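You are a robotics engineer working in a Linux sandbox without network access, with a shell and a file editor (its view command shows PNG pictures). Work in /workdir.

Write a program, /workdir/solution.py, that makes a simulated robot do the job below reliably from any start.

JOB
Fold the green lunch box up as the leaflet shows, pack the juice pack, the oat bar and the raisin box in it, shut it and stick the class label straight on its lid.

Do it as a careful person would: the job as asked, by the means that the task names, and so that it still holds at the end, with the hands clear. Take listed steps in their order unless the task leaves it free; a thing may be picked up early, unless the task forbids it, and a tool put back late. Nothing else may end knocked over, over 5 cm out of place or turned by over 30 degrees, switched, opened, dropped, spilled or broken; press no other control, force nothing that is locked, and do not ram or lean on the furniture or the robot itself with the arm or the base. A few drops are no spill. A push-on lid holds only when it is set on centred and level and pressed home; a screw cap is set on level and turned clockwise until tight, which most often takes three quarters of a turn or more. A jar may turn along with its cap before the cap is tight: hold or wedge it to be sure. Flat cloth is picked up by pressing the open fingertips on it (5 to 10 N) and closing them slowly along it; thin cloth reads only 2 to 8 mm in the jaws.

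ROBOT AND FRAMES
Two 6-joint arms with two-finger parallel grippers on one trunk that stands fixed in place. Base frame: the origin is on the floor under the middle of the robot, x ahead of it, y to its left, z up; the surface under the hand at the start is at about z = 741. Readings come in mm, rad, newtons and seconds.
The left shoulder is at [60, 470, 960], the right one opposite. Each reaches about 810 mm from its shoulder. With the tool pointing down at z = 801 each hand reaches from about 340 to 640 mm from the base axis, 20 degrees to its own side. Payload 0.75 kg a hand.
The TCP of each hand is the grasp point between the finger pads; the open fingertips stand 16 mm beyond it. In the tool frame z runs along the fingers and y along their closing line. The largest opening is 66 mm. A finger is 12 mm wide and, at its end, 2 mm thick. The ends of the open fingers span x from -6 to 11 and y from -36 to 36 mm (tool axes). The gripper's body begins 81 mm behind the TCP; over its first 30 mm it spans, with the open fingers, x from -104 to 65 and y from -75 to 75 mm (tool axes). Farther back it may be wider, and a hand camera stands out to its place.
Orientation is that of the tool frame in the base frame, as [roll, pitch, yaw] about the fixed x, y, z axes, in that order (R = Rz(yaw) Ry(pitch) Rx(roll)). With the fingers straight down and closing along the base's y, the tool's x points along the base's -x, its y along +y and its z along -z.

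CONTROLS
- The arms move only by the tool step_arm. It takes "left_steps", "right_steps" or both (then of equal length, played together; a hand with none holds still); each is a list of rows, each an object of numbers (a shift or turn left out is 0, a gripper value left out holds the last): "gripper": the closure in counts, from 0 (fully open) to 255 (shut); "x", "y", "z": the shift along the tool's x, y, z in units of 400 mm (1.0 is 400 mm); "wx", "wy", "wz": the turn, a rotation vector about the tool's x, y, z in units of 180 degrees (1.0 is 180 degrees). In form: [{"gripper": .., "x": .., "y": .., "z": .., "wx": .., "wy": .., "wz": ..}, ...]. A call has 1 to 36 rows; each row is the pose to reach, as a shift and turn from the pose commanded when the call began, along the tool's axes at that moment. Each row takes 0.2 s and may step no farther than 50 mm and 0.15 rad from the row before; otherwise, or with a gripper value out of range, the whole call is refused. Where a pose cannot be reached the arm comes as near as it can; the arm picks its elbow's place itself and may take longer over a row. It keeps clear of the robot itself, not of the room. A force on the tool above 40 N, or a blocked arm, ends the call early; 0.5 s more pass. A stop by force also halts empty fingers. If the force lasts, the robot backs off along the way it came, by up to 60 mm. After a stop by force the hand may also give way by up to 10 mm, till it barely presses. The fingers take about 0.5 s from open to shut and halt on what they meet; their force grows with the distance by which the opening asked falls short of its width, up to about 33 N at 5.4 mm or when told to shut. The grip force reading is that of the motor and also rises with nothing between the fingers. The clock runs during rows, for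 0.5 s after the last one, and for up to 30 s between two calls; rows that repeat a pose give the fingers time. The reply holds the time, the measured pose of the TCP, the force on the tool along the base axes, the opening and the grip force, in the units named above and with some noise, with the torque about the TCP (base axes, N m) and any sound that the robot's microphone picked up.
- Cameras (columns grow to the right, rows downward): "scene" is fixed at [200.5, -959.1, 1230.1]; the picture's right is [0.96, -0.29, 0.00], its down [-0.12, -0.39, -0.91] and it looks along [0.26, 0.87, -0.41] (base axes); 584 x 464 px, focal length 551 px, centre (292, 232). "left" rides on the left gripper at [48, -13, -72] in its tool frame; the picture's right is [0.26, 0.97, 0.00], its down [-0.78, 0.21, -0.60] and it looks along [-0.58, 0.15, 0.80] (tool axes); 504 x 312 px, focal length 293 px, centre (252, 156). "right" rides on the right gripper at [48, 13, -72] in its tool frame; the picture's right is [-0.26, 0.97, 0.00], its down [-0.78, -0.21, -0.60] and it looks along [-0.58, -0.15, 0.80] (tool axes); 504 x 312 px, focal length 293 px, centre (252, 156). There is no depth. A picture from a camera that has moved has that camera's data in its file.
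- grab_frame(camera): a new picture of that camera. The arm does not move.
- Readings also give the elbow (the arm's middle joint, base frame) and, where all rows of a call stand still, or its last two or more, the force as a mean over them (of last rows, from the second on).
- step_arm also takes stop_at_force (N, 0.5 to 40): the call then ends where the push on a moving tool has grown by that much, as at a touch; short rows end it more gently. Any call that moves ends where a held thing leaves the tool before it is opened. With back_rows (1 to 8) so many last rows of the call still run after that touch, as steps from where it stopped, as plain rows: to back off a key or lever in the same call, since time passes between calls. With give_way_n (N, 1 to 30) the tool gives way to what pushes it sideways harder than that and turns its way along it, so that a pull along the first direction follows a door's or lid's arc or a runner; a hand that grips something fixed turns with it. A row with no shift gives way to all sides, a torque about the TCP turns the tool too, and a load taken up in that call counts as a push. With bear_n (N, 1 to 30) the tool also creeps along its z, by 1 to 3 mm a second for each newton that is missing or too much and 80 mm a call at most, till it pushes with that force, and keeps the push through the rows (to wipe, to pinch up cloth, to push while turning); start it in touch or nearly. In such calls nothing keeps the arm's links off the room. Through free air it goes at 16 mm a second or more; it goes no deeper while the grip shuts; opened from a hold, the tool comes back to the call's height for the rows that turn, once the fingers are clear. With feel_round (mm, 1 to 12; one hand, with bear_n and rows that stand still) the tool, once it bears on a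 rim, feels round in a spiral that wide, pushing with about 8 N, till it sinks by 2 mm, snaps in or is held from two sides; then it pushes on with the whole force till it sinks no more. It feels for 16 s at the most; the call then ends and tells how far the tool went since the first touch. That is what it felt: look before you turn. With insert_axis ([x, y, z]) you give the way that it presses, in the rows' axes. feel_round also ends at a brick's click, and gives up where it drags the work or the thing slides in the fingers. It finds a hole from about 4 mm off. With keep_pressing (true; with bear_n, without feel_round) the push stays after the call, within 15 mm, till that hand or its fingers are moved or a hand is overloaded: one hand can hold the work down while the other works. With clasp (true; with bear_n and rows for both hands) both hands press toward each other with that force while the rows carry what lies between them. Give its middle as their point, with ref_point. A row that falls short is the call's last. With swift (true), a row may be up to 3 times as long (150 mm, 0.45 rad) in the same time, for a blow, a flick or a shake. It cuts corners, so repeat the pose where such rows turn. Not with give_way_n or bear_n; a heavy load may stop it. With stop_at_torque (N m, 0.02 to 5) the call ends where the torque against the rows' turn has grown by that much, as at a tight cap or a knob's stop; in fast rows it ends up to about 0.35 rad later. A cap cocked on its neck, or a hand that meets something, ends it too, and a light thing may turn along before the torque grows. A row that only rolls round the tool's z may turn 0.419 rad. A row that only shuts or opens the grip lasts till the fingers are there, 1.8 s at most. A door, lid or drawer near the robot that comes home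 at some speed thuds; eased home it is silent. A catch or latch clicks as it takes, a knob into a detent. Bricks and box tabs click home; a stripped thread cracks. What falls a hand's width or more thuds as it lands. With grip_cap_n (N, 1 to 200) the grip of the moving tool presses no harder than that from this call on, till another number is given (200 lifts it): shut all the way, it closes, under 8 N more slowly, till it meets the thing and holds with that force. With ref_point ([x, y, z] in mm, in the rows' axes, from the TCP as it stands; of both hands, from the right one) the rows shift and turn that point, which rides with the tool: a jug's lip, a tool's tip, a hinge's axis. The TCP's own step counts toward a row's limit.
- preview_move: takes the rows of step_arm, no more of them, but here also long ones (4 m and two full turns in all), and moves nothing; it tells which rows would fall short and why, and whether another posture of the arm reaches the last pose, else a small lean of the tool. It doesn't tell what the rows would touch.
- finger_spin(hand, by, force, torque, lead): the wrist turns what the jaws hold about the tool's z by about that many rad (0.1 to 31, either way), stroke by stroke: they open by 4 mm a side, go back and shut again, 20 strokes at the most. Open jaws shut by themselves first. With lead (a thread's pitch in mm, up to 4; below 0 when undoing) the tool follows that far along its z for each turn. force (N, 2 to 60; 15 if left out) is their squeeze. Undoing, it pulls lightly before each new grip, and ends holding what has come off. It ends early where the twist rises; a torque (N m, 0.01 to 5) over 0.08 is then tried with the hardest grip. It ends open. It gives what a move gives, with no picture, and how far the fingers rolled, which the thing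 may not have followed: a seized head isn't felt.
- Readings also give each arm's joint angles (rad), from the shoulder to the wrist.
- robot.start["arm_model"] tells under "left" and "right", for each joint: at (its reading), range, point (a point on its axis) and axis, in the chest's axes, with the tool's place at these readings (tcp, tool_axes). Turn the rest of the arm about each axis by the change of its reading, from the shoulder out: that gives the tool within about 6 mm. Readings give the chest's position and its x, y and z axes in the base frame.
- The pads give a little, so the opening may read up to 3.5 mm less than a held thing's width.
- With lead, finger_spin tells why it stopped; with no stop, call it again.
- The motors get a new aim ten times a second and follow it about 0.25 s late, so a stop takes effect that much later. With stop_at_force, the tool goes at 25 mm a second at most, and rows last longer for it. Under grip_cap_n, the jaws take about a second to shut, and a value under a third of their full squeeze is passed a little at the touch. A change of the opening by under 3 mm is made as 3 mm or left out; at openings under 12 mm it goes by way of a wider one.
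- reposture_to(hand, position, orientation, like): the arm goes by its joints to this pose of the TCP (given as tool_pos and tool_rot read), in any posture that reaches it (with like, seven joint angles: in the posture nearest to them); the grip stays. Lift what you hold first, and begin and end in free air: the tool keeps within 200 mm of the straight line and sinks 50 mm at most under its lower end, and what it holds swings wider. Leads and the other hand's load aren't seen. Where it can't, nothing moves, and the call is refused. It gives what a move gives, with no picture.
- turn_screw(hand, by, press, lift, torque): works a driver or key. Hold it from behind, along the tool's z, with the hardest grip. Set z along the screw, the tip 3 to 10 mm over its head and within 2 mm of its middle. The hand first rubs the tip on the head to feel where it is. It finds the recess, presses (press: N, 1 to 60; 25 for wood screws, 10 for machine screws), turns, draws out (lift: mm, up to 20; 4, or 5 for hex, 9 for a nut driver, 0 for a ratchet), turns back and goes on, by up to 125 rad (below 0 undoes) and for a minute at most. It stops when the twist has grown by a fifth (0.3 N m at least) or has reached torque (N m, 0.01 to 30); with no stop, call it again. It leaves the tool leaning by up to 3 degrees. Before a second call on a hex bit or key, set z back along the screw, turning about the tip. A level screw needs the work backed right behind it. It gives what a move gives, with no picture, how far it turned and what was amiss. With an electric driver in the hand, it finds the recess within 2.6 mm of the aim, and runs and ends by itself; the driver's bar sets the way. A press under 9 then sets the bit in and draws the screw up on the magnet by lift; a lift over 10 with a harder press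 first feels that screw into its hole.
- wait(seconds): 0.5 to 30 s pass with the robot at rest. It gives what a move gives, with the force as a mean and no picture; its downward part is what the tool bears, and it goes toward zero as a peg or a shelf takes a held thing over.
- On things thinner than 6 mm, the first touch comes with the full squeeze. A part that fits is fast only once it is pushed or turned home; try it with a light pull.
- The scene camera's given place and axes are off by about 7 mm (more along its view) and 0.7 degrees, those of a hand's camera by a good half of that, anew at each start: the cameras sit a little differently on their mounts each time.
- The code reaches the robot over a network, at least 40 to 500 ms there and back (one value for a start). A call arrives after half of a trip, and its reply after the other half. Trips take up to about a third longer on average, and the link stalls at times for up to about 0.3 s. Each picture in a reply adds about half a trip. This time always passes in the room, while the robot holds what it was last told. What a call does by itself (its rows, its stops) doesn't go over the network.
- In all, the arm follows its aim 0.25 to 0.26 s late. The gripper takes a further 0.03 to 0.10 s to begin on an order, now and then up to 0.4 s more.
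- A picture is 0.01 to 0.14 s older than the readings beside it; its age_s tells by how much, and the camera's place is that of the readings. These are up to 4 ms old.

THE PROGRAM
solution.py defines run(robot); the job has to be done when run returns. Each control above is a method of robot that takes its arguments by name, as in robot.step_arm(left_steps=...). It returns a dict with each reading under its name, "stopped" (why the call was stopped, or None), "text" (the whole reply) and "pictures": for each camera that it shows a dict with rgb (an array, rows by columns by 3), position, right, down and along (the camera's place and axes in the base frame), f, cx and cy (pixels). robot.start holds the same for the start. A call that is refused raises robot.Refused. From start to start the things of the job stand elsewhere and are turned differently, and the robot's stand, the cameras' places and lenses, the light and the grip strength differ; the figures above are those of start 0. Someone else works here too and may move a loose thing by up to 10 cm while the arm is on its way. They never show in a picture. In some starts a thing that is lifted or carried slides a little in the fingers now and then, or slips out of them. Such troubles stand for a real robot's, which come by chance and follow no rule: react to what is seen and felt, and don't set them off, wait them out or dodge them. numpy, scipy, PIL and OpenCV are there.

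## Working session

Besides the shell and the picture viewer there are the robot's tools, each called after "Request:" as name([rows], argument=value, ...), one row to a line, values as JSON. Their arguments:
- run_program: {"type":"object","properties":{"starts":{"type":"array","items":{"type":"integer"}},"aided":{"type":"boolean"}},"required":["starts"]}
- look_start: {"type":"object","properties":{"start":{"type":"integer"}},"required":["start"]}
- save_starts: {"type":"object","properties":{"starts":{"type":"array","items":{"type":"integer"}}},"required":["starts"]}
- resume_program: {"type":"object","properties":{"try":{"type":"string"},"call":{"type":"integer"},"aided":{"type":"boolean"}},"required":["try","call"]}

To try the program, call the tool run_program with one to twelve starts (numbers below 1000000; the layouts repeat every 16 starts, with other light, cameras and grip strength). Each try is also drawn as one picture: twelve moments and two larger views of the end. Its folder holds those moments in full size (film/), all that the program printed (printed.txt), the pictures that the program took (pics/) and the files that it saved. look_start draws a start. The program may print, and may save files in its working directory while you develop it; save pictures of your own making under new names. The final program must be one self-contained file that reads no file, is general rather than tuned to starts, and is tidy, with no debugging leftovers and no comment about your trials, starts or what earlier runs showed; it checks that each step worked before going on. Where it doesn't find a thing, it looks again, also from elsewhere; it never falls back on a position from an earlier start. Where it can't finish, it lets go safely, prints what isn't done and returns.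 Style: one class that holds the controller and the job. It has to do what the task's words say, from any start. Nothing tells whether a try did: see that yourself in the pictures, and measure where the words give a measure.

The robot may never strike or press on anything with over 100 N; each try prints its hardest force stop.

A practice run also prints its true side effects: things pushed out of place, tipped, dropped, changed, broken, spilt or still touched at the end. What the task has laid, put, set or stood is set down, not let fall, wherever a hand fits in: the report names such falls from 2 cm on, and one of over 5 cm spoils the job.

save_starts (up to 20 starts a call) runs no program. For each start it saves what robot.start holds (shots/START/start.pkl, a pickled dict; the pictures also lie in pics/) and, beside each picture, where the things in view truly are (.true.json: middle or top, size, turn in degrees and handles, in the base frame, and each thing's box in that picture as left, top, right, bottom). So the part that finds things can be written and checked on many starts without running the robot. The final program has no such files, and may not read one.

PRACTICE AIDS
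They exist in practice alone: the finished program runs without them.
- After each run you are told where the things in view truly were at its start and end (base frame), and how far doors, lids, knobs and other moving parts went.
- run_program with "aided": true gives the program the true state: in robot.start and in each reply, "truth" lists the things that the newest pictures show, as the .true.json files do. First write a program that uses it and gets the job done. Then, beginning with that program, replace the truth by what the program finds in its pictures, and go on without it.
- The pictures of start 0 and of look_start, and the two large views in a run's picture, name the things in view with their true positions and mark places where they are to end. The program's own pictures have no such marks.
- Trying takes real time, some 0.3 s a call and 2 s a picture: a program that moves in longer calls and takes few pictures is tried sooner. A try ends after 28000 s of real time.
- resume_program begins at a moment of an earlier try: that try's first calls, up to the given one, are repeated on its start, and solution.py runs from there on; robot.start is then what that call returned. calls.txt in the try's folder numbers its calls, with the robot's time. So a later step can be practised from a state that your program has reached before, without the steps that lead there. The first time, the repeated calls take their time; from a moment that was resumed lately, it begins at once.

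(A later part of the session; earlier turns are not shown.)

Request:
resume_program(try="095_start1", call=58, aided=true)

```text
start 1: the program ran to its end; ended at 132 s after 50 calls; force stops 0; side effects: none; picture: runs/096_start1/film.png
truly, at the start (base frame, mm): green lunch box middle [406.0, 114.0, 748.0], turned 100.0 degrees; juice pack middle [401.0, -222.0, 762.0], turned -45.0 degrees; green lunch box inside top [402.0, 113.0, 750.0], turned 100.0 degrees; oat bar middle [571.0, -125.0, 755.0], turned -66.0 degrees; raisin box middle [315.0, -150.0, 756.0], turned -80.0 degrees; class label middle [277.0, 546.0, 822.0], turned -69.0 degrees; green lunch box right outer wall middle [385.0, 240.0, 748.0], turned to -0.0 degrees (shut 90.0, open 0.0); green lunch box right back ear middle [306.0, 217.0, 748.0], turned to 0.0 degrees (shut 90.0, open 0.0); green lunch box right wall top middle [379.0, 271.0, 748.0], turned to 0.0 degrees (shut 90.0, open 0.0); green lunch box right inner wall middle [374.0, 303.0, 748.0], turned to 0.0 degrees (shut 90.0, open 0.0); green lunch box right front ear middle [467.0, 244.0, 748.0], turned to -0.0 degrees (shut 90.0, open 0.0); green lunch box back wall middle [324.0, 100.0, 748.0], turned to -0.0 degrees (shut 90.0, open 0.0); green lunch box front wall middle [488.0, 128.0, 748.0], turned to 0.0 degrees (shut 90.0, open 0.0); green lunch box right lid wing middle [225.0, 193.0, 748.0], turned to 0.0 degrees (shut 90.0, open 0.0); green lunch box left lid wing middle [261.0, -20.0, 748.0], turned to 0.0 degrees (shut 90.0, open 0.0); green lunch box lid middle [244.0, 86.0, 748.0], turned to -0.0 degrees (shut 90.0, open 0.0)
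truly, at the end (base frame, mm): green lunch box middle [400.0, 114.0, 748.0], turned 101.0 degrees; juice pack middle [401.0, -222.0, 762.0], turned -45.0 degrees; green lunch box inside top [396.0, 113.0, 750.0], turned 101.0 degrees; oat bar middle [571.0, -125.0, 755.0], turned -66.0 degrees; raisin box middle [315.0, -150.0, 756.0], turned -80.0 degrees; class label middle [277.0, 546.0, 822.0], turned -69.0 degrees; green lunch box front wall middle [481.0, 130.0, 748.0], turned to 0.0 degrees (shut 90.0, open 0.0); green lunch box right front ear middle [457.0, 246.0, 748.0], turned to 0.0 degrees (shut 90.0, open 0.0); green lunch box right outer wall middle [376.0, 239.0, 748.0], turned to 0.1 degrees (shut 90.0, open 0.0); green lunch box right wall top middle [369.0, 271.0, 748.0], turned to -0.0 degrees (shut 90.0, open 0.0); green lunch box left front ear middle [502.0, 13.0, 748.0], turned to 0.2 degrees (shut 90.0, open 0.0); green lunch box back wall middle [318.0, 98.0, 748.0], turned to -0.0 degrees (shut 90.0, open 0.0); green lunch box right inner wall middle [364.0, 302.0, 748.0], turned to -0.0 degrees (shut 90.0, open 0.0); green lunch box right back ear middle [297.0, 215.0, 748.0], turned to 0.0 degrees (shut 90.0, open 0.0); green lunch box left outer wall middle [423.0, -11.0, 748.0], turned to 0.1 degrees (shut 90.0, open 0.0); green lunch box left wall top middle [430.0, -43.0, 748.0], turned to 0.0 degrees (shut 90.0, open 0.0)
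truly, parts that move: green lunch box right outer wall turns from 90 (shut) to 0 (open) degrees: -0 at the start, -0 to 0.1 on the way, 0.1 at the end; green lunch box right back ear turns from 90 (shut) to 0 (open) degrees: 0 at the start, 0 to 0 on the way, 0 at the end; green lunch box right wall top turns from 90 (shut) to 0 (open) degrees: 0 at the start, 0 to 0 on the way, -0 at the end; green lunch box right inner wall turns from 90 (shut) to 0 (open) degrees: 0 at the start, 0 to 0 on the way, -0 at the end; green lunch box right front ear turns from 90 (shut) to 0 (open) degrees: -0 at the start, -0 to -0 on the way, 0 at the end; green lunch box back wall turns from 90 (shut) to 0 (open) degrees: -0 at the start, -0 to -0 on the way, -0 at the end; green lunch box front wall turns from 90 (shut) to 0 (open) degrees: 0 at the start, 0 to 7.5 on the way, 0 at the end; green lunch box right lid wing turns from 90 (shut) to 0 (open) degrees: 0 at the start, 0 to 0 on the way, 0 at the end
```

```bash
cd /workdir && dev/o.sh; ls runs/096_start1/pics | tr '\n' ' '; sed -n '/def pinch(/,/^    def [a-oq-z]/p' dev/src_v1/6*
```

```text
# 096_start1
DO 58 t106 lift front l 50 -40 0 -1 @405 118 100 r493/146
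  mv 62 err [-0.8  0.2  0.8] F [-1. -1.  2.] w 66/66.0 0 p0
  mv 65 err [-0.5  0.4  0.2] F [-1. -2.  3.] w 66/66.0 0 p0
  mv 68 err [-0.4  0.5 -0.4] F [ 5.  3. 22.] w 66/66.0 0 p22
  mv 71 err [-0.6 -2.1  0.5] F [-7. -8.  7.] w 59/62.6 10 p22
  mv 74 err [-0.7 -1.  -0. ] F [-2. -2.  7.] w 59/62.6 9 p21
  mv 77 err [-0.7 -1.  -0. ] F [-0. -2.  6.] w 59/62.6 10 p21
  mv 80 err [ 1.6 -2.1  0.6] F [-7. -8.  7.] w 55/53.9 3 p20
  > 81 t116 w53.9 p20 box -3 4 1 0 fr=8
  mv 83 err [ 1.8 -1.4  0.6] F [-6. -7.  7.] w 55/54.2 0 p20
  > 84 t118 w54.2 p20 box -3 5 1 0 fr=0
  mv 86 err [ 1.7 -1.1  0.8] F [-6. -6.  7.] w 55/54.2 0 p19
  mv 89 err [ 1.8 -0.8  0.5] F [-6. -5.  8.] w 52/49.9 0 p19
  mv 92 err [ 2.2 -0.3 -0.2] F [-3. -3.  8.] w 52/49.9 0 p18
  mv 95 err [ 2.  -0.8  0.2] F [ 1.  0. 19.] w 52/49.9 0 p18
  mv 98 err [ 1.2 -1.6  1.3] F [ 1.  1. 21.] w 49/49.6 0 p18
  mv 102 err [ 0.4  0.4 -1.1] F [-1. -1. -5.] w 66/66.0 0 p0
  = 107 t131 w66.0 p0 box -2 0 0 0
== MARK end 108 t 131.0 cpu 2
074_left.json 074_left.png 077_scene.json 077_scene.png 078_left.json 078_left.png 080_scene.json 080_scene.png 081_left.json 081_left.png 083_scene.json 083_scene.png 084_left.json 084_left.png 086_scene.json 086_scene.png 087_left.json 087_left.png 089_scene.json 089_scene.png 090_left.json 090_left.png 092_scene.json 092_scene.png 093_left.json 093_left.png 095_scene.json 095_scene.png 096_left.json 096_left.png 098_scene.json 098_scene.png 099_left.json 099_left.png 101_scene.json 101_scene.png 102_left.json 102_left.png 104_scene.json 104_scene.png 105_left.json 105_left.png 107_scene.json 107_scene.png 108_left.json 108_left.png 110_scene.json 110_scene.png 111_left.json 111_left.png 113_scene.json 113_scene.png 114_left.json 114_left.png 116_scene.json 116_scene.png 117_left.json 117_left.png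 121_scene.json 121_scene.png 122_left.json 122_left.png 123_scene.json 123_scene.png 124_left.json 124_left.png 125_scene.json 125_scene.png 126_left.json 126_left.png     def pinch(self, name, alongs, enough=19):
        """Bends a flat panel up: one finger pins the card behind the crease, the other lifts the edge."""
        for dip in (2.4, 2.0, 2.8, 1.5, 2.4, 3.3, 1.0, 2.0):
            if self.angle(name) > enough:
                return
            variants = choices(tilt=(50, 40), dip=(dip,), along=alongs, pitch=(0, 12, -12), flip=(1, -1))
            legs = self.begin(partial(self.pinch_legs, name), variants, self.carried_by(name))
            push = 22 if self.angle(name) < 5 else 16
            self.move(legs['enter'], stride=15)
            self.settle(legs['enter'][-1], 1.2)
            with contextlib.suppress(Setback):
                self.move(legs['touch'], stride=4)
                self.move(legs['press'], dwell=2, push=push)
                self.move(legs['lift'], swing=8, push=0.7 * push)
            self.move(legs['leave'])
            self.state = self.bent({name: self.angle(name) + 20})
            self.review([([name], 0, 50)])
        raise Setback(f'the {name} does not come off the table')

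    def holds_card(self):
```

```bash
cd /workdir && for f in runs/*/out.txt; do grep -h "lift .* ear\|^  = " $f | grep -A1 "lift .* ear" | grep -v "^--" | paste - - | cut -c1-170 | sed "s|^|$(basename $(dirname $f)) |"; done | head -20; grep -v "^obs.* ok\|^  >" runs/095_start2/out.txt | cut -c1-150; python3 dev/mont.py /tmp/m.png 3 1 0 runs/096_start1/pics/{084,087,093,096,099,102}_left.png
```

```text
068_start0 DO 73 t138 lift the left back ear pinching r 50 78 -12 -1 @357 -131 -59 r450/-108	DO 83 t151 lift the left back ear pinching r 50 78 0 -1 @358 -136 -59 r448/-107
068_start2 DO 81 t149 lift the right back ear pinching l 50 -78 -12 1 @338 374 -18 r294/1	DO 91 t163 lift the right back ear pinching l 50 -78 -12 1 @337 363 -14 r297/7
077_start0 DO 81 t140 lift the left back ear pinching r 50 78 -12 -1 @356 -130 -59 r451/-108	DO 96 t153 lift the left back ear pinching r 50 78 0 -1 @358 -136 -58 r448/-106
080_start0 DO 78 t147 lift the left back ear pinching r 50 78 -12 -1 @357 -131 -59 r451/-108	DO 94 t167 lift the left back ear pinching r 50 78 0 -1 @360 -136 -59 r449/-107
095_start2 DO 108 t190 lift right back ear l 50 -78 -12 1 @338 371 -15 r295/5	  = 124 t209 w65.6 p0 box -7 3 0 0 rbe=28
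095_start4 DO 138 t288 lift right back ear r 40 -78 0 1 @404 -79 -131 r520/-180	  = 151 t304 w66.0 p0 box -4 -1 0 0 rbe=21
095_start4 DO 151 t307 lift right back ear r 40 -78 0 1 @407 -75 -130 r526/-179	  = 162 t317 w66.0 p0 box -4 -0 1 0 rbe=23
095_start4 DO 162 t321 lift right back ear r 40 -78 0 1 @411 -70 -130 r532/-179	  = 175 t336 w65.5 p0 box -4 -1 0 0 rbe=31
find1 11 feeder 250 [ 5.3  4.2 -5.2] 0
find3 33 juice pack 250 [ -0.1 -10.9  -0.8] 0
find5 36 raisin box 250 [-13.6 -11.4  -0.8] -2
find7 39 oat bar 250 [  7.8 -12.8  -0.3] -2
find9 42 feeder 250 [ 8.7  8.1 -0.8] -1
DO 42 t82 lift front l 50 -40 0 1 @323 354 -15 r287/8
  = 55 t98 w66.0 p0 box -6 4 1 0
DO 55 t102 lift front l 50 -40 0 1 @324 359 -15 r287/8
  ! 64 stopped in row 2 (left hand): the force on the tool passed its limit at 46 N (the readings are from after the 
  = 65 t116 w52.4 p0 box -7 9 0 0 fr=9
SETBACK stopped in row 2 (left hand): the force on the tool passed its limit at 46 N (the readings are from after the stop); the commanded pose is now
DO 70 t126 lift front l 50 -40 0 1 @327 364 -15 r287/7
  ! 79 stopped in row 2 (left hand): the force on the tool passed its limit at 40 N (the readings are from after the 
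  = 83 t138 w65.6 p0 box -7 3 0 0 fr=13
DO 83 t142 lift front l 50 -40 0 1 @332 367 -15 r291/6
  ! 91 stopped in row 10 (left hand): the held thing left the tool
  = 95 t153 w66.0 p0 box -7 3 1 0 fr=33
DO 95 t160 fold front l 147 38 35 0 1 @341 372 -16 r297/4
  = 108 t184 w66.0 p0 box -7 3 1 0 fr=88 lfe=-14 rfe=-14
DO 108 t190 lift right back ear l 50 -78 -12 1 @338 371 -15 r295/5
  = 124 t209 w65.6 p0 box -7 3 0 0 rbe=28
DO 124 t216 fold back l 145 35 -1 @334 366 -13 r293/8
  = 136 t244 w65.6 p0 box -4 6 0 0 ba=82 rbe=9 rw=-12
DO 136 t254 slide box l [87 87] 28 0 1 @337 357 -8 r299/14
DO 147 t273 fold left front ear l 142 10 1 @375 358 83 r334/102
  = 159 t300 w66.0 p0 box 3 6 0 0 fr=80 ba=79 lfe=84
DO 159 t306 fold left back ear l 130 43 1 @375 363 79 r333/98
  = 171 t333 w65.6 p0 box 3 6 0 0 ba=82 lfe=68 lbe=76
DO 171 t339 fold right front ear l 142 10 -1 @373 366 81 r330/99
  = 183 t366 w66.0 p0 box 4 6 0 0 ba=80 rfe=84
DO 183 t372 fold right back ear l 130 43 -1 @372 362 83 r330/102
  = 195 t398 w65.6 p0 box 6 6 0 0 ba=82 rfe=68 rbe=76
DO 195 t402 fold right outer l 53 0 -1 @371 359 81 r330/100
  = 207 t427 w66.0 p0 box 4 5 1 0 fr=85 ba=79 rfe=71 ro=24
DO 207 t432 fold right outer l 94 6 0 -1 @373 355 83 r333/103
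  = 219 t456 w65.6 p0 box 5 6 0 0 fr=80 ba=75 rfe=85 ro=52
DO 219 t466 slide box l [80 87] 28 0 -1 @373 352 83 r334/103
DO 230 t485 fold left outer l 53 0 1 @373 375 93 r327/110
  = 242 t510 w66.0 p0 box 4 5 1 0 fr=85 lfe=72 lo=24
DO 242 t519 slide box l [85 87] 28 0 1 @372 377 92 r326/109
DO 253 t539 fold left outer l 94 -6 0 1 @369 397 73 r318/86
  = 265 t562 w66.0 p0 box 2 6 0 0 fr=80 lfe=84 lo=52
DO 265 t566 lock left wall l 22 1 @371 398 73 r320/86
  ! 324 heard: click, click
  = 336 t676 w66.0 p0 box 2 7 1 0
DO 336 t681 lock right wall l 22 -1 @388 395 73 r337/86
  ! 396 heard: click, click
  = 409 t805 w66.0 p0 box 3 6 1 0
find11 412 juice pack 250 [ 3.8 -5.3 -1.7] 0
find12 414 juice pack 50 [ 3.8 -6.9 -1.7] 0
DO 412 t822 take juice pack l 0 12 180 @401 389 72 r350/85
DO 417 t843 pack juice pack l 51 @401 389 72 r350/85
  items jui [52.  6. 20.] -8 t0;
find14 429 raisin box 250 [ -6.7 -14.   -1.7] -1
find16 432 raisin box 250 [ -6.6 -14.3  -1.7] -1
find17 434 raisin box 50 FAIL
DO 432 t867 take raisin box l 14 0 0 @396 391 73 r345/87
DO 437 t882 set raisin box aside l [362 666] @396 391 73 r345/87
find19 444 raisin box 250 [-8.4 -1.7 -1.7] 0
find20 446 raisin box 50 [-8.4 -0.2 -1.7] 1
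DO 444 t900 take raisin box l 0 0 0 @396 391 73 r345/87
DO 449 t924 pack raisin box l -51 @396 391 73 r345/87
  items jui [51.  7. 20.] -8 t0; rai [-52.  15.  14.] 1 t0;
find22 461 oat bar 250 [  7.1 -20.3  -1.2] -1
find23 463 oat bar 50 [  6.5 -21.3  -1.2] -1
DO 461 t948 take oat bar l 0 0 0 @392 390 72 r342/85
DO 466 t962 pack oat bar l -2 @392 390 72 r342/85
  items jui [53.  6. 20.] -6 t0; rai [-58.  17.  14.] -4 t0; oat [-5.  3. 13.] 1 t0;
DO 474 t977 fold left wing l 142 48 1 @394 394 72 r343/85
  = 486 t1002 w65.6 p0 box 2 7 0 0 fr=89 lw=82
DO 486 t1009 fold right wing l 142 48 -1 @393 396 73 r341/86
  = 498 t1035 w65.6 p0 box 3 7 0 0 rw=83
DO 498 t1046 slide box l [89 89] 28 0 1 @389 395 72 r337/84
DO 509 t1069 fold flap l 100 -10 -30 1 @390 417 32 r334/41
  = 521 t1093 w66.0 p0 box -4 6 1 0 ba=91 fl=47
DO 521 t1104 shut lid l 0 0 -1 @378 437 32 r320/38
  ! 534 stopped in row 3 (left hand): the held thing left the tool
  ! 548 stopped in row 5 (left hand): the held thing left the tool
  = 571 t1154 w42.0 p0 box -2 5 1 0
find25 575 feeder 250 FAIL
find26 577 feeder 250 FAIL
find27 579 feeder 250 FAIL
find28 581 feeder 250 FAIL
find29 584 feeder 250 [ 5.4  8.3 -1.9] 0
find30 586 feeder 50 [ 5.1  9.7 -1.9] 1
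DO 584 t1194 take label l 50 @378 431 32 r321/40
DO 591 t1210 stick label on l 28 180 @378 431 33 r321/40
  items jui [56.  4. 20.] -7 t0; rai [-59.  11.  14.] -3 t0; oat [-5.  1. 13.] 0 t0; cla [10.  8. 61.] 0 t2;
DO 605 t1232 press label down l 0 0 @379 432 32 r321/39
  items jui [54.  5. 20.] -7 t0; rai [-59.  11.  14.] -3 t0; oat [-5.  1. 13.] 0 t0; cla [ 9.  9. 61.] 0 t3;
== MARK end 622 t 1253.6 cpu 64
```

View /tmp/m.png

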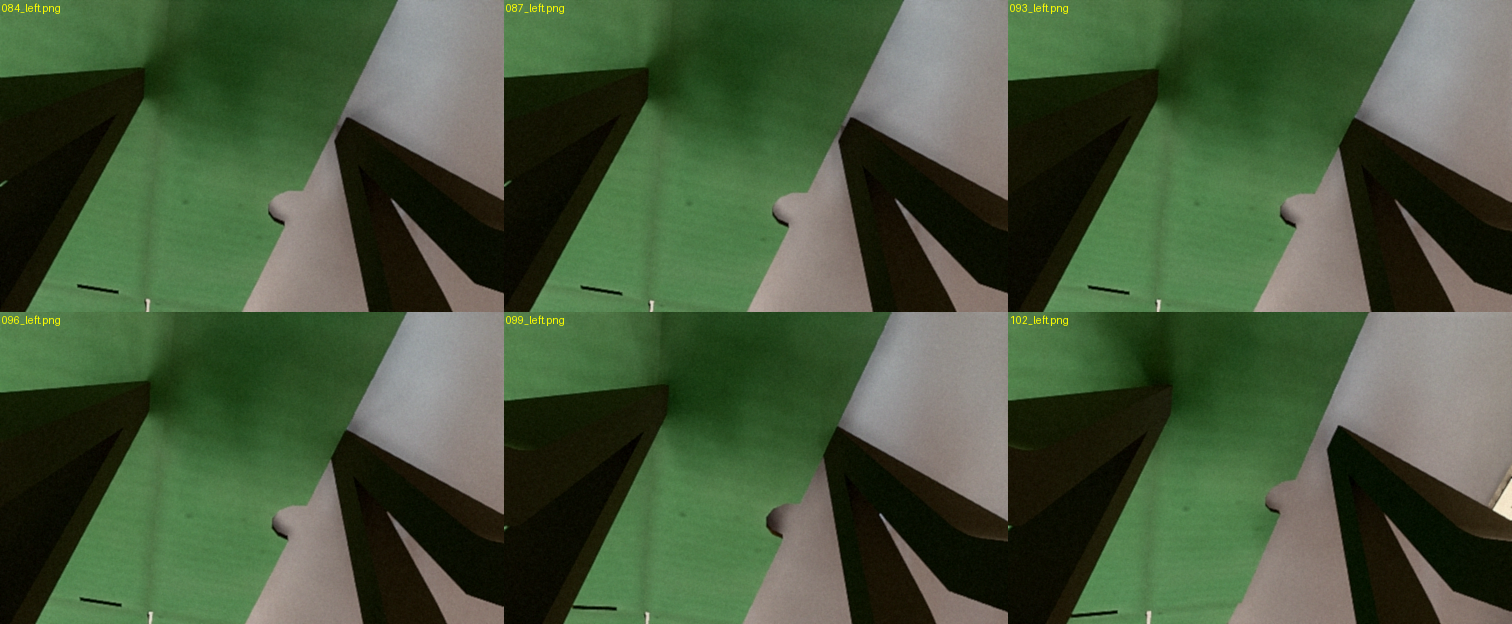

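```bash
cd /workdir && cat > /tmp/pin.py <<'E'
def pinch(j,name,alongs,dip=2.0,cap=None,steps=((0,4),),push=22,chunk=1,tilt=50,heel=-5.0,swing=8,trace=True):
    self=j
    def plan(tilt, short=0.0, **place):
        at = self.across(name, base=self.footing(), **place)
        length, angle = self.panels[name].length, max(self.angle(name), 0)
        slant = min(angle + dip, 16)
        lean = 90 + angle - slant
        h = vec(heel, CARD / 2)
        span = length * (cos(slant) - 0.06 * sin(slant)) - h[0]
        wide = min(span + 4, OPEN)
        def lift(a):
            if cap: return at(h,a,span-0.07*(a-lean),INNER)[0],0
            return at(h,a,span-0.07*(a-lean),INNER)[0],span-short-max(s for b,s in steps if a-lean>=b)
        return dict(enter=[at(h + polar(height, lean), lean, wide, INNER) for height in (75, 6 + length * sin(slant))],
                    touch=[at(h + polar(1, lean), lean, wide, INNER)], press=[at(h, lean, wide, INNER)],
                    lift=[lift(a) for a in spread(lean, 90 + tilt, 7.6)],
                    leave=[at(h + (0, 3), 85 + tilt, span - 4, INNER), at(h + (0, 6), 110, wide, INNER), at(h + (15, 0) + polar(80, 110), 110, OPEN, INNER)])
    def act(legs, **variant):
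        self.move(legs['enter'], stride=15)
        self.settle(legs['enter'][-1], 1.2)
        j.trace=trace; j.chunk=chunk
        with contextlib.suppress(Setback):
            self.move(legs['touch'], stride=4)
            self.move(legs['press'], dwell=2, push=push)
            miss = apply(self.tool(), TIP) - apply(legs['press'][0][0], TIP)
            legs = plan(short=miss @ self.footing()[:3, :3] @ self.panels[name].out, **variant)
            self.move(legs['lift'][:1], stride=OPEN, dwell=4, push=push, **(dict(grip_cap_n=cap) if cap else {}))
            self.move(legs['lift'][1:], swing=swing, push=push)
            self.wait(SETTING_TIME / 2)
        j.trace=False; j.chunk=0
        self.move(legs['leave'],grip_cap_n=200)
        self.expect({name: 28}, 25, slide=6)
    j.perform(Stroke(f'lift the {name}', plan, act, choices(tilt=(tilt, 40), along=alongs, pitch=(0, 12, -12), flip=(1, -1)), self.carried_by(name)))
    return j.angle(name)>8
E
(cat /tmp/pin.py; cat <<'E'
def test(j):
    j.cheat=True; j.verbose=1
    pinch(j,'front',(40,-40),cap=6) or pinch(j,'front',(40,-40),cap=9) or pinch(j,'front',(40,-40),steps=((0,4.5),(29,7.8)))
E
) | python3 dev/build.py 095_start1 s58
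```

```text
resume 095_start1 58
```

Request:
resume_program(try="095_start1", call=58, aided=true)

```text
start 1: the program ran to its end; ended at 177 s after 89 calls; force stops 0; side effects: none; picture: runs/097_start1/film.png
truly, at the start (base frame, mm): green lunch box middle [406.0, 114.0, 748.0], turned 100.0 degrees; juice pack middle [401.0, -222.0, 762.0], turned -45.0 degrees; green lunch box inside top [402.0, 113.0, 750.0], turned 100.0 degrees; oat bar middle [571.0, -125.0, 755.0], turned -66.0 degrees; raisin box middle [315.0, -150.0, 756.0], turned -80.0 degrees; class label middle [277.0, 546.0, 822.0], turned -69.0 degrees; green lunch box right outer wall middle [385.0, 240.0, 748.0], turned to -0.0 degrees (shut 90.0, open 0.0); green lunch box right back ear middle [306.0, 217.0, 748.0], turned to 0.0 degrees (shut 90.0, open 0.0); green lunch box right wall top middle [379.0, 271.0, 748.0], turned to 0.0 degrees (shut 90.0, open 0.0); green lunch box right inner wall middle [374.0, 303.0, 748.0], turned to 0.0 degrees (shut 90.0, open 0.0); green lunch box right front ear middle [467.0, 244.0, 748.0], turned to -0.0 degrees (shut 90.0, open 0.0); green lunch box back wall middle [324.0, 100.0, 748.0], turned to -0.0 degrees (shut 90.0, open 0.0); green lunch box front wall middle [488.0, 128.0, 748.0], turned to 0.0 degrees (shut 90.0, open 0.0); green lunch box right lid wing middle [225.0, 193.0, 748.0], turned to 0.0 degrees (shut 90.0, open 0.0); green lunch box left lid wing middle [261.0, -20.0, 748.0], turned to 0.0 degrees (shut 90.0, open 0.0); green lunch box lid middle [244.0, 86.0, 748.0], turned to -0.0 degrees (shut 90.0, open 0.0)
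truly, at the end (base frame, mm): green lunch box middle [416.0, 118.0, 748.0], turned 99.0 degrees; juice pack middle [401.0, -222.0, 762.0], turned -45.0 degrees; green lunch box inside top [412.0, 117.0, 750.0], turned 99.0 degrees; oat bar middle [571.0, -125.0, 755.0], turned -66.0 degrees; raisin box middle [315.0, -150.0, 756.0], turned -80.0 degrees; class label middle [277.0, 546.0, 822.0], turned -69.0 degrees; green lunch box front wall middle [498.0, 131.0, 749.0], turned to 0.5 degrees (shut 90.0, open 0.0); green lunch box right front ear middle [478.0, 248.0, 749.0], turned to 0.0 degrees (shut 90.0, open 0.0); green lunch box right outer wall middle [396.0, 244.0, 748.0], turned to 0.1 degrees (shut 90.0, open 0.0); green lunch box right wall top middle [390.0, 276.0, 748.0], turned to -0.0 degrees (shut 90.0, open 0.0); green lunch box back wall middle [334.0, 105.0, 748.0], turned to 0.1 degrees (shut 90.0, open 0.0); green lunch box left front ear middle [516.0, 14.0, 749.0], turned to 0.5 degrees (shut 90.0, open 0.0); green lunch box right back ear middle [316.0, 222.0, 748.0], turned to 0.0 degrees (shut 90.0, open 0.0); green lunch box right inner wall middle [385.0, 307.0, 748.0], turned to -0.0 degrees (shut 90.0, open 0.0); green lunch box left outer wall middle [437.0, -8.0, 748.0], turned to 0.5 degrees (shut 90.0, open 0.0); green lunch box left wall top middle [442.0, -40.0, 749.0], turned to 0.0 degrees (shut 90.0, open 0.0)
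truly, parts that move: green lunch box right outer wall turns from 90 (shut) to 0 (open) degrees: -0 at the start, -0 to 0.1 on the way, 0.1 at the end; green lunch box right back ear turns from 90 (shut) to 0 (open) degrees: 0 at the start, 0 to 0 on the way, 0 at the end; green lunch box right wall top turns from 90 (shut) to 0 (open) degrees: 0 at the start, 0 to 0 on the way, -0 at the end; green lunch box right inner wall turns from 90 (shut) to 0 (open) degrees: 0 at the start, 0 to 0 on the way, -0 at the end; green lunch box right front ear turns from 90 (shut) to 0 (open) degrees: -0 at the start, -0 to -0 on the way, 0 at the end; green lunch box back wall turns from 90 (shut) to 0 (open) degrees: -0 at the start, -0 to 0.1 on the way, 0.1 at the end; green lunch box front wall turns from 90 (shut) to 0 (open) degrees: 0 at the start, 0 to 8.4 on the way, 0.5 at the end; green lunch box right lid wing turns from 90 (shut) to 0 (open) degrees: 0 at the start, 0 to 0 on the way, 0 at the end
```

```bash
cd /workdir && dev/o.sh
```

```text
# 097_start1
DO 58 t106 lift front l 50 -40 0 -1 @405 118 100 r493/146
  mv 62 err [-1.4  1.2  0.2] F [-2. -1.  3.] w 66/66.0 0 p0
  mv 63 err [-0.3  0.1  0.2] F [5. 5. 2.] w 66/66.0 0 p0
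  mv 64 err [ 0.3  0.4 -0.6] F [0. 0. 3.] w 66/66.0 0 p0
  mv 66 err [-0.5 -0.4  0.4] F [ 3.  4. 21.] w 66/66.0 0 p22
  mv 68 err [-0.2  0.4  0.6] F [-2. -3. 10.] w 0/62.6 4 p22
  mv 70 err [ 0.2 -0.4  1. ] F [-8. -8.  8.] w 0/62.3 4 p22
  > 71 t115 w62.3 p22 box -4 0 0 0 fr=8
  mv 72 err [ 0.9  5.3 -1.1] F [-2. -1.  6.] w 0/45.3 0 p22
  > 73 t116 w45.3 p22 box -4 -2 0 0 fr=0
  mv 74 err [ 0.9  8.7 -5.3] F [-5. -2.  8.] w 0/29.8 0 p22
  mv 76 err [ 2.1  9.1 -9.6] F [-6. -2.  3.] w 0/13.9 0 p22
  mv 78 err [  6.2   8.6 -14.5] F [-6. -2. -4.] w 0/0.0 7 p22
  mv 80 err [  7.8  10.2 -19.3] F [ 0. -1.  3.] w 0/0.0 7 p22
  mv 82 err [  8.3   9.9 -22. ] F [-2. -1.  2.] w 0/0.0 7 p22
  mv 85 err [0.1 1.2 1.4] F [-1. -0. -5.] w 66/66.0 0 p0
  = 88 t128 w66.0 p0 box -3 1 0 0
DO 88 t131 lift front l 50 -40 0 -1 @412 119 100 r497/145
  mv 92 err [-0.1  0.5  1. ] F [-1. -2.  3.] w 66/66.0 0 p0
  mv 93 err [-0.1  0.1  0.7] F [-0. -0.  3.] w 66/66.0 0 p0
  mv 95 err [ 0.2  0.4 -0.1] F [ 5.  3. 22.] w 66/66.0 0 p22
  mv 97 err [0.3 0.3 0.6] F [-6. -7.  9.] w 0/62.9 7 p22
  mv 99 err [0.2 0.7 0.2] F [-6. -7. 10.] w 0/62.6 7 p22
  > 100 t139 w62.6 p22 box -4 1 0 0 fr=8
  mv 101 err [ 0.5  7.1 -1.8] F [0. 3. 9.] w 0/40.3 1 p22
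  > 102 t141 w40.3 p22 box -4 -2 -1 0 fr=0
  mv 103 err [-0.4  8.8 -5.4] F [-6. -3.  2.] w 0/24.2 0 p22
  mv 105 err [  4.2   8.2 -11.8] F [-4. -3. -1.] w 0/0.0 10 p22
  mv 107 err [  6.9   8.5 -16.2] F [-7. -3. -4.] w 0/0.0 11 p22
  mv 109 err [  7.7   8.5 -19.6] F [-1. -1.  2.] w 0/0.0 10 p22
  mv 111 err [  8.3   9.7 -22. ] F [-1. -1.  3.] w 0/0.0 10 p22
  mv 114 err [-0.9  0.6  0.2] F [-1. -1. -5.] w 66/65.7 0 p0
  = 117 t153 w65.7 p0 box -4 0 -1 0
DO 117 t156 lift front l 50 -40 0 -1 @417 120 100 r500/144
  mv 121 err [ 0.2 -0.1  1.8] F [-1. -1.  3.] w 66/65.7 0 p0
  mv 122 err [-0.3  0.9 -0.3] F [4. 3. 2.] w 66/65.7 0 p0
  mv 123 err [-0.6  0.6  1.6] F [-2. -2.  3.] w 66/65.7 0 p0
  mv 125 err [-0.1  1.1  0. ] F [ 4.  3. 22.] w 66/65.7 0 p22
  mv 127 err [-0.4  0.6  0.5] F [-2. -1. 11.] w 60/63.2 6 p22
  mv 129 err [-0.6  0.7  0.6] F [-7. -7.  8.] w 60/62.9 5 p22
  > 130 t164 w62.9 p22 box -4 1 -1 0 fr=8
  mv 131 err [0.5 1.3 0.6] F [-6. -5.  9.] w 60/60.1 0 p22
  > 132 t164 w60.1 p22 box -4 1 0 0 fr=0
  mv 133 err [0.1 2.  0.5] F [-6. -6. 10.] w 60/59.8 0 p22
  mv 135 err [ 0.4  3.2 -0.8] F [-5. -2. 12.] w 57/55.8 0 p22
  mv 137 err [ 1.3  3.  -1.3] F [-3. -0. 11.] w 57/55.5 0 p22
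  mv 139 err [-0.1  2.8 -0.9] F [ 3.  4. 23.] w 57/54.6 0 p22
  mv 141 err [ 0.5  2.7 -2. ] F [ 0.  2. 23.] w 57/53.9 0 p22
  mv 144 err [ 0.3 -0.7  0.1] F [-2. -3. -5.] w 66/65.7 0 p0
  = 147 t177 w65.7 p0 box -3 0 -1 0
== MARK end 147 t 176.6 cpu 3
```

```bash
cd /workdir && (cat /tmp/pin.py; cat <<'E'
def test(j):
    j.cheat=True
    for name,dips in (('left front ear',(0.3,1.0,2)),('right front ear',(4,3.3,2.6)),('left back ear',(1.8,)),('right back ear',(1.8,))):
        x=SIDES[name.split()[0]]*(1 if 'front' in name else -1)
        for dip in dips:
            print('dip',dip)
            try:
                if pinch(j,name,(78*x,),cap=7,push=15,heel=-7,dip=dip,chunk=0,trace=False,tilt=52): break
            except Setback as e: print(e); break
E
) | python3 dev/build.py 095_start1 s58
```

```text
resume 095_start1 58
```

Request:
resume_program(try="095_start1", call=58, aided=true)

```text
start 1: the program ran to its end; ended at 299 s after 111 calls; force stops 0; side effects: none; picture: runs/098_start1/film.png
truly, at the start (base frame, mm): green lunch box middle [406.0, 114.0, 748.0], turned 100.0 degrees; juice pack middle [401.0, -222.0, 762.0], turned -45.0 degrees; green lunch box inside top [402.0, 113.0, 750.0], turned 100.0 degrees; oat bar middle [571.0, -125.0, 755.0], turned -66.0 degrees; raisin box middle [315.0, -150.0, 756.0], turned -80.0 degrees; class label middle [277.0, 546.0, 822.0], turned -69.0 degrees; green lunch box right outer wall middle [385.0, 240.0, 748.0], turned to -0.0 degrees (shut 90.0, open 0.0); green lunch box right back ear middle [306.0, 217.0, 748.0], turned to 0.0 degrees (shut 90.0, open 0.0); green lunch box right wall top middle [379.0, 271.0, 748.0], turned to 0.0 degrees (shut 90.0, open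 0.0); green lunch box right inner wall middle [374.0, 303.0, 748.0], turned to 0.0 degrees (shut 90.0, open 0.0); green lunch box right front ear middle [467.0, 244.0, 748.0], turned to -0.0 degrees (shut 90.0, open 0.0); green lunch box back wall middle [324.0, 100.0, 748.0], turned to -0.0 degrees (shut 90.0, open 0.0); green lunch box front wall middle [488.0, 128.0, 748.0], turned to 0.0 degrees (shut 90.0, open 0.0); green lunch box right lid wing middle [225.0, 193.0, 748.0], turned to 0.0 degrees (shut 90.0, open 0.0); green lunch box left lid wing middle [261.0, -20.0, 748.0], turned to 0.0 degrees (shut 90.0, open 0.0); green lunch box lid middle [244.0, 86.0, 748.0], turned to -0.0 degrees (shut 90.0, open 0.0)
truly, at the end (base frame, mm): green lunch box middle [357.0, 141.0, 748.0], turned 103.0 degrees; juice pack middle [401.0, -222.0, 762.0], turned -45.0 degrees; green lunch box inside top [353.0, 140.0, 750.0], turned 103.0 degrees; oat bar middle [571.0, -125.0, 755.0], turned -66.0 degrees; raisin box middle [315.0, -150.0, 756.0], turned -80.0 degrees; class label middle [277.0, 546.0, 822.0], turned -69.0 degrees; green lunch box right back ear middle [252.0, 235.0, 761.0], turned to 32.1 degrees (shut 90.0, open 0.0); green lunch box right outer wall middle [329.0, 265.0, 748.0], turned to 0.1 degrees (shut 90.0, open 0.0); green lunch box right lid wing middle [172.0, 210.0, 749.0], turned to 0.8 degrees (shut 90.0, open 0.0); green lunch box right wall top middle [322.0, 297.0, 748.0], turned to 0.1 degrees (shut 90.0, open 0.0); green lunch box back wall middle [275.0, 122.0, 748.0], turned to -0.0 degrees (shut 90.0, open 0.0); green lunch box right inner wall middle [315.0, 328.0, 748.0], turned to 0.1 degrees (shut 90.0, open 0.0); green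 lunch box lid middle [196.0, 105.0, 748.0], turned to 0.4 degrees (shut 90.0, open 0.0); green lunch box right front ear middle [411.0, 272.0, 758.0], turned to 23.5 degrees (shut 90.0, open 0.0); green lunch box front wall middle [437.0, 159.0, 748.0], turned to 0.1 degrees (shut 90.0, open 0.0); green lunch box left back ear middle [303.0, 8.0, 754.0], turned to 13.9 degrees (shut 90.0, open 0.0)
truly, parts that move: green lunch box right outer wall turns from 90 (shut) to 0 (open) degrees: -0 at the start, -0 to 0.1 on the way, 0.1 at the end; green lunch box right back ear turns from 90 (shut) to 0 (open) degrees: 0 at the start, 0 to 60.7 on the way, 32.1 at the end; green lunch box right wall top turns from 90 (shut) to 0 (open) degrees: 0 at the start, 0 to 0.1 on the way, 0.1 at the end; green lunch box right inner wall turns from 90 (shut) to 0 (open) degrees: 0 at the start, 0 to 0.1 on the way, 0.1 at the end; green lunch box right front ear turns from 90 (shut) to 0 (open) degrees: -0 at the start, -0 to 47 on the way, 23.5 at the end; green lunch box back wall turns from 90 (shut) to 0 (open) degrees: -0 at the start, -0.1 to 0.1 on the way, -0 at the end; green lunch box front wall turns from 90 (shut) to 0 (open) degrees: 0 at the start, 0 to 0.1 on the way, 0.1 at the end; green lunch box right lid wing turns from 90 (shut) to 0 (open) degrees: 0 at the start, 0 to 0.8 on the way, 0.8 at the end
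```

```bash
cd /workdir && dev/o.sh
```

```text
# 098_start1
dip 0.3
DO 58 t110 drag box l 0 90 @405 118 100 r493/146
DO 68 t125 lift left front ear l 52 -78 0 1 @359 153 104 r435/151
  = 84 t149 w66.0 p0 box -3 -2 -1 0
dip 1.0
DO 84 t151 lift left front ear l 52 -78 0 1 @357 153 104 r434/151
  = 97 t167 w66.0 p0 box -3 -2 -1 0 lfe=2
dip 2
DO 97 t169 lift left front ear l 52 -78 0 1 @358 151 104 r436/151
  = 112 t196 w66.0 p0 box -4 -2 -1 0 lfe=7
dip 4
DO 112 t204 lift right front ear l 40 78 0 1 @359 153 103 r436/149
  = 126 t225 w66.0 p0 box -2 1 0 0
dip 3.3
DO 126 t227 lift right front ear l 40 78 0 1 @360 152 103 r437/149
  = 142 t250 w65.7 p0 box -3 0 -1 0 rfe=24
dip 1.8
DO 142 t258 lift left back ear l 52 78 -12 1 @360 147 102 r441/149
  = 155 t274 w65.7 p0 box -4 1 0 0 lbe=14
dip 1.8
DO 155 t277 lift right back ear l 52 -78 0 -1 @355 152 103 r434/150
  = 169 t299 w66.0 p0 box -3 1 0 0 rbe=32
== MARK end 169 t 298.6 cpu 9
```

```bash
cd /workdir && python3 - <<'E'
import sys; sys.path.insert(0,'dev')
from ed import *
drop('raising_back')
put('60','''
    def pinching(self, ear):
        """Bends a flat ear up: one finger pins the card behind the crease, the other lifts the edge."""
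        dips = (2.6, 3.2, 2.0, 2.6, 3.8, 1.4)
        dip = dips[self.tries[f'lift the {ear}'] % len(dips)]
        panel = self.panels[ear]

        def plan(tilt, **place):
            at = self.across(ear, 78 * self.panels[panel.parent].out @ panel.axis, base=self.footing(), **place)
            lean, heel = 90 + max(self.angle(ear) - 16, -dip), vec(-10, CARD / 2)
            return dict(enter=[at(heel + polar(height, lean), lean, OPEN, INNER) for height in (75, 20, 7)],
                        touch=[at(heel + polar(1, lean), lean, OPEN, INNER)],
                        press=[at(heel, lean, OPEN, INNER)],
                        lift=[(at(heel, a, 60.8 - 0.08 * (a - 90), INNER)[0], 0) for a in spread(lean, 90 + tilt, 7.6)],
                        leave=[at(heel + (0, 3), 85 + tilt, 60, INNER), at(heel + (0, 6), 110, OPEN, INNER),
                               at(heel + (15, 0) + polar(80, 110), 110, OPEN, INNER)])

        def act(legs, **_):
            self.move(legs['enter'], stride=15)
            self.settle(legs['enter'][-1], 1.2)
            with contextlib.suppress(Setback):
                self.move(legs['touch'], stride=4)
                self.move(legs['press'], dwell=2, push=18)
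                self.move(legs['lift'][:1], stride=OPEN, dwell=3, push=18, grip_cap_n=9)
                self.move(legs['lift'][1:], swing=8, push=15)
                if self.width() > 45:
                    self.wait(SETTING_TIME / 2)
            self.insist(legs['leave'], grip_cap_n=FULL_GRIP)
            self.expect({ear: 28}, 25, slide=6)

        return Stroke(f'lift the {ear}', plan, act, choices(tilt=(52, 45), pitch=(0, 12, -12), flip=(1, -1)), [ear])

    def raising_by(self, ear):
        """The crease of a long wall is too stiff to be pinched up, so the wall is led by an ear."""
        wall = self.panels[ear].parent
        x, y = self.panels[ear].out[0], self.panels[wall].out[1]

        def plan(peak, lean, flip):
            start = max(self.angle(wall) + 3, 18)
            bends = max(self.angle(ear), 64 - 1.2 * start), 5, -12
            ways = self.there_and_back(lambda angle: self.pose_of(ear, {wall: angle, ear: np.interp(angle, (start, 90, 145), bends)}),
                                       [[start], [peak]], [[self.spring_back(peak)]])
            edge = np.interp(lean, (42, 85), (133, 146)) * x, np.interp(lean, (42, 85), (102, 86)) * y
            return self.grip_legs(ear, edge, y * (90 - x * lean), flip, *ways, depth=22)

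        if self.angle(ear) + self.angle(wall) < 25:
            return self.pinching(ear)
        if wall == 'front':
            return self.bending(wall, plan, choices(peak=(65,), lean=(35, 60, 85), flip=(1, -1)), push=4)
        return self.bending(wall, plan, choices(peak=(145, 142), lean=(35, 42), flip=(1, -1)), push=18,
                            swept=self.sweep(self.carried_by('lid'), [{wall: angle} for angle in range(8, 140, 6)]))

    def raising_front(self):
        def plan(peak, start, x, lean, flip):
            ways = self.there_and_back(lambda angle: self.pose_of('front', {'front': angle}),
                                       [[max(self.angle('front'), start)], [peak]], [[88]])
            return self.grip_legs('front', (x, -112.7), lean - 90, flip, *ways)

        return self.bending('front', plan, choices(peak=(147, 140), start=(38, 62), x=(35, -35), lean=(0, 25, -25), flip=(1, -1)), push=20)
''')
rep('''        if self.angle('front') < 50 and self.angle('back') < 40:
            return [self.raising_front()]
        if self.angle('back') < 40:
            return [self.raising_back(side) for side in SIDES if self.angle(f'{side} back ear') > max(self.angle(f'{s} back ear') for s in SIDES) - 10]
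''','''        if self.angle('back') < 40:
            if 19 < self.angle('front') < 60:
                return [self.raising_front()]
            ears = [f"{side} {'front' if self.angle('front') < 60 else 'back'} ear" for side in SIDES]
            return [self.raising_by(ear) for ear in ears if self.angle(ear) > max(map(self.angle, ears)) - 6]
''')
E
grep -v "^obs.* ok\|^  >" runs/095_start4/out.txt | cut -c1-170 | tail -42; cat dev/mall.sh; nproc
```

```text
DO 151 t307 lift right back ear r 40 -78 0 1 @407 -75 -130 r526/-179
  ! 158 stopped in row 7 (right hand): the held thing left the tool
  = 162 t317 w66.0 p0 box -4 -0 1 0 rbe=23
DO 162 t321 lift right back ear r 40 -78 0 1 @411 -70 -130 r532/-179
  = 175 t336 w65.5 p0 box -4 -1 0 0 rbe=31
DO 175 t345 fold back r 142 42 1 @413 -65 -129 r538/-178
  = 188 t374 w66.0 p0 box -4 -2 0 0 ba=80 rbe=7 rw=-5
DO 188 t385 fold left front ear l 142 -5 -1 @417 -64 -129 r642/-73
  = 201 t411 w66.0 p0 box -5 -1 1 0 fr=82 ba=78 lfe=84
DO 201 t422 fold right front ear r 142 10 -1 @419 -67 -131 r540/-179
  = 214 t449 w65.5 p0 box -3 -3 0 0 rfe=84
DO 214 t461 slide box r [82 87] 28 0 -1 @421 -63 -128 r544/-177
DO 225 t484 fold left back ear r 130 43 1 @380 -160 122 r446/77
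  = 237 t510 w66.0 p0 box -2 -5 0 0 fr=85 ba=80 lfe=68 lbe=76
DO 237 t514 fold left outer r 53 0 1 @377 -157 123 r445/78
  = 249 t538 w66.0 p0 box 2 -6 0 0 ba=77 lfe=74 lo=24
DO 249 t544 fold left outer r 94 -6 0 1 @372 -163 127 r438/83
  = 261 t567 w66.0 p0 box 1 -5 1 0 fr=80 ba=74 lfe=84 lo=51
DO 261 t579 slide box r [80 87] 28 0 1 @372 -160 127 r440/82
DO 272 t597 fold right back ear r 130 43 -1 @453 -299 126 r428/103
  = 284 t622 w66.0 p0 box 2 -6 1 0 fr=85 ba=80 lo=50 rfe=68 rbe=76
DO 284 t626 fold right outer r 53 0 -1 @454 -301 124 r429/101
obs54 295 sr FAIL 4/53 mv 0 0  | d[ -1.4 -46.3  39.3] 12.7 t42 fr=80 ba=70 lbe=76 lo=46 ro=21 rt=1 rw=-5
obs55 297 sr FAIL 18/125 mv 0 0  | d[ -7.9 -54.   50.3] 0.7 t61 lbe=76 lo=46 rt=1 rw=-5
obs56 300 sr FAIL 12/145 mv 0 0  | d[ -7.9 -54.   50.3] 0.7 t61 lbe=76 lo=46
obs57 303 s FAIL 11/50 mv 0 0  | d[-18.2 106.5  50.3] -169.0 t61 lbe=76 lo=46 rw=-5
obs58 303 s FAIL 15/47 mv 0 0  | d[-388.4   46.5   50.3] -171.0 t61 lbe=76 lo=46 rw=-5
obs59 303 s FAIL 4/23 mv 0 0  | d[-345.3  222.6   50.3] 85.0 t61 lbe=76 lo=46 rw=-5
obs60 305 sr FAIL 18/120 mv 0 0  | d[ -7.9 -54.   50.3] 0.7 t61 lo=46 rt=1 rw=-5
obs61 308 sr FAIL 16/191 mv 0 0  | d[ -7.9 -54.   50.3] 0.7 t61 lbe=76 lo=46
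  = 313 t681 w65.8 p0 box -8 -54 1 61 fr=79 ba=70 lo=46 ro=21
SETBACK the box cannot be made out
obs62 318 sr FAIL 34/215 mv 0 0  | d[ -7.9 -54.   50.3] 0.7 t61 lo=46 rt=1
obs63 320 sr FAIL 16/108 mv 0 0  | d[ -7.9 -54.   50.3] 0.7 t61 lo=46 rt=1 rw=-5
obs64 323 sr FAIL 20/140 mv 0 0  | d[ -7.9 -54.   50.3] 0.7 t61 lbe=76 lo=46
obs65 326 s FAIL 13/49 mv 0 0  | d[-36.  108.5  50.3] -165.0 t61 lbe=76 lo=46 rw=-5
obs66 326 s FAIL 4/33 mv 0 0  | d[ 393.7 -111.6   50.3] 1.0 t61 lbe=76 lo=46 rw=-5
obs67 326 s FAIL 0/0 mv 0 0  | d[-506.2 -347.8   50.3] 147.0 t61 lbe=76 lo=46 rw=-5
obs68 328 sr FAIL 25/129 mv 0 0  | d[ -7.9 -54.   50.3] 0.7 t61 lo=46 rt=1 rw=-5
obs69 331 sr FAIL 13/190 mv 0 0  | d[ -7.9 -54.   50.3] 0.7 t61 lbe=76 lo=46
test:2030 run:1897 recover:1563 review:867 Setback('the box cannot be made out')
== MARK end 335 t 712.7 cpu 67
#!/bin/bash
# all stands on the mock; strokes/slides/asides
cd /workdir; cp solution.py /tmp/sol_mock.py; export SOL=/tmp/sol_mock.py; A=${@:-$(seq 0 15) 18 34 21 22 23 40 26 42 27 44 45 30 46 31}
printf '%s\n' $A | xargs -P2 -I{} sh -c 'OMP_NUM_THREADS=1 OPENBLAS_NUM_THREADS=1 python dev/mock.py {} > /tmp/mo_{}.txt 2>&1'
for i in $A; do f=/tmp/mo_$i.txt; echo -n "$i:$(grep -c ^DO $f)/$(grep -Ec 'slide box|drag box' $f)/$(grep -c 'DO.*aside' $f)$(grep -Eo '[A-Za-z]*(Setback|Error)\(.*' $f | tail -1) "; done; echo
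2
```

```bash
cd /workdir && sed -n 284,296p runs/095_start4/calls.txt | tr '\n' ';'; ls runs/095_start4/pics | grep -E "^(3[4-7])" | grep png | tr '\n' ' '; python3 - <<'E'
import pickle
L=pickle.load(open('/workdir/runs/095_start4/log.pkl','rb'))
print([k for k in L['pics'] if 283<k[0]<302])
E
cat dev/core.py | head -60
```

```text
284 623.6 s grab_frame;285 626.4 s step_arm;286 626.7 s grab_frame;287 627.0 s grab_frame;288 629.7 s step_arm;289 632.9 s step_arm;290 636.2 s step_arm;291 637.3 s step_arm;292 646.0 s wait;293 651.2 s step_arm;294 651.4 s grab_frame;295 651.8 s grab_frame;296 656.2 s step_arm;340_scene.png 341_scene.png 345_scene.png 346_right.png 348_right.png 349_scene.png 351_right.png 352_scene.png 354_scene.png 356_right.png 357_scene.png 359_right.png 360_scene.png 362_right.png 363_scene.png [(286, 'scene'), (287, 'right'), (294, 'scene'), (295, 'right'), (297, 'right'), (298, 'scene'), (300, 'right'), (301, 'scene')]
import glob,pickle,json,sys,time
SRC=''.join(open(f).read() for f in sorted(glob.glob('/workdir/dev/src/*.py')))
open('/tmp/core_all.py','w').write(SRC)
exec(compile(SRC,'/tmp/core_all.py','exec'))
np.set_printoptions(precision=2,suppress=True,linewidth=200)
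def fake(start): return LunchBoxJob(SimpleNamespace(start=start))
def overlay(j,v,state=None,k=2):
    state=j.state if state is None else state
    im=cv2.resize(np.uint8(np.clip(v.rgb,0,255))[...,::-1],None,fx=k,fy=k,interpolation=cv2.INTER_CUBIC)
    P,u,n,w,_=j.edges(v,state,j.panels)
    if len(u):
        o,c=j.match(v,u,n,1)
        for a,oo,cc in zip(u,o,c): cv2.circle(im,tuple(map(int,np.round((a+.5)*k-.5))),1,(0,255,255) if cc>.2 and abs(oo)<2 else (0,0,255),-1)
    return im
def sheet(ims,cols,out='/tmp/m.png'):
    h=max(i.shape[0] for i in ims);w=max(i.shape[1] for i in ims)
    W=np.zeros((h*((len(ims)+cols-1)//cols),w*min(cols,len(ims)),3),np.uint8)
    for k,i in enumerate(ims): W[h*(k//cols):][:i.shape[0],w*(k%cols):][:,:i.shape[1]]=i
    cv2.imwrite(out,W)
def truth(i):
    T={}
    for f in glob.glob(f'/workdir/shots/{i}/pics/*.true.json'):
        for t in json.load(open(f))['things']: T[t['name']]=t
    return T
class Replay:
    def __init__(s,name):
        s.dir=sorted(glob.glob(f'/workdir/runs/{name}*'))[-1]; s.log=pickle.load(open(s.dir+'/log.pkl','rb')); s.j=fake(next(iter(s.log['pics'].values()))['reply']); s.j.workers=list(HANDS)
    def view(s,n,cam):
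        e=s.log['pics'][n,cam]; s.j.reply=e['reply']
        F=sorted(glob.glob(s.dir+'/pics/*.png'),key=lambda f:int(f.split('/')[-1].split('_')[0])); K=list(s.log['pics']); f=F[K.index((n,cam))-len(K)]; assert cam in f.split('/')[-1]
        return s.j.prepare(cam,dict(e['pic'],rgb=cv2.imread(f)[...,::-1]))
    def load(s,k):
        o=s.o=s.log['obs'][k]; j=s.j; j.state=o['state'].copy(); j.covariance=o['cov'].copy(); j.casts={c:list(x)*5 for c,x in o['casts'].items()}
        j.things={n:SimpleNamespace(body=solid(c),pose=p) for n,(c,p) in pickle.loads(o['things']).items()}
        return [s.view(*v) for v in o['views']]
    def at(s,mark):
        d=pickle.loads(s.log['ck'][mark]); s.j.__dict__.update(d); j=s.j
        for h in HANDS: j.reply=dict(j.reply,**{h+'_joint angles':np.insert(j.aim[h]*JOINT_SIGN[h],2,0)})
        return j
```

```bash
cd /workdir && python3 dev/ov.py 095_start4 1 4 53 54 55 56
```

```text
Traceback (most recent call last):
  File "/workdir/dev/ov.py", line 6, in <module>
    V=R.load(int(a.rstrip('rh')))
  File "/workdir/dev/core.py", line 35, in load
    return [s.view(*v) for v in o['views']]
            ~~~~~~^^^^
  File "/workdir/dev/core.py", line 30, in view
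    F=sorted(glob.glob(s.dir+'/pics/*.png'),key=lambda f:int(f.split('/')[-1].split('_')[0])); K=list(s.log['pics']); f=F[K.index((n,cam))-len(K)]; assert cam in f.split('/')[-1]
                                                                                                                                                           ^^^^^^^^^^^^^^^^^^^^^^^
AssertionError
```

```bash
cd /workdir && python3 - <<'E'
s=open('dev/core.py').read()
s=s.replace("K=list(s.log['pics']); f=F[K.index((n,cam))-len(K)]","K=[int(l.split()[0]) for l in open(s.dir+'/calls.txt') if 'grab_frame' in l]; f=F[K.index(n)-len(K)]")
s=s.replace("s.dir=sorted(glob.glob(f'/workdir/runs/{name}*'))[-1]","s.dir=min(glob.glob(f'/workdir/runs/{name}*'),key=len)")
open('dev/core.py','w').write(s)
E
python3 dev/ov.py 095_start4 1 3 53 54 55 && python3 -c "
import cv2; im=cv2.imread('/tmp/m.png'); print(im.shape)"; ls runs/095_start2/pics/*.png | wc -l; grep -c grab runs/095_start2/calls.txt
```

```text
(928, 1752, 3)
267
264
```

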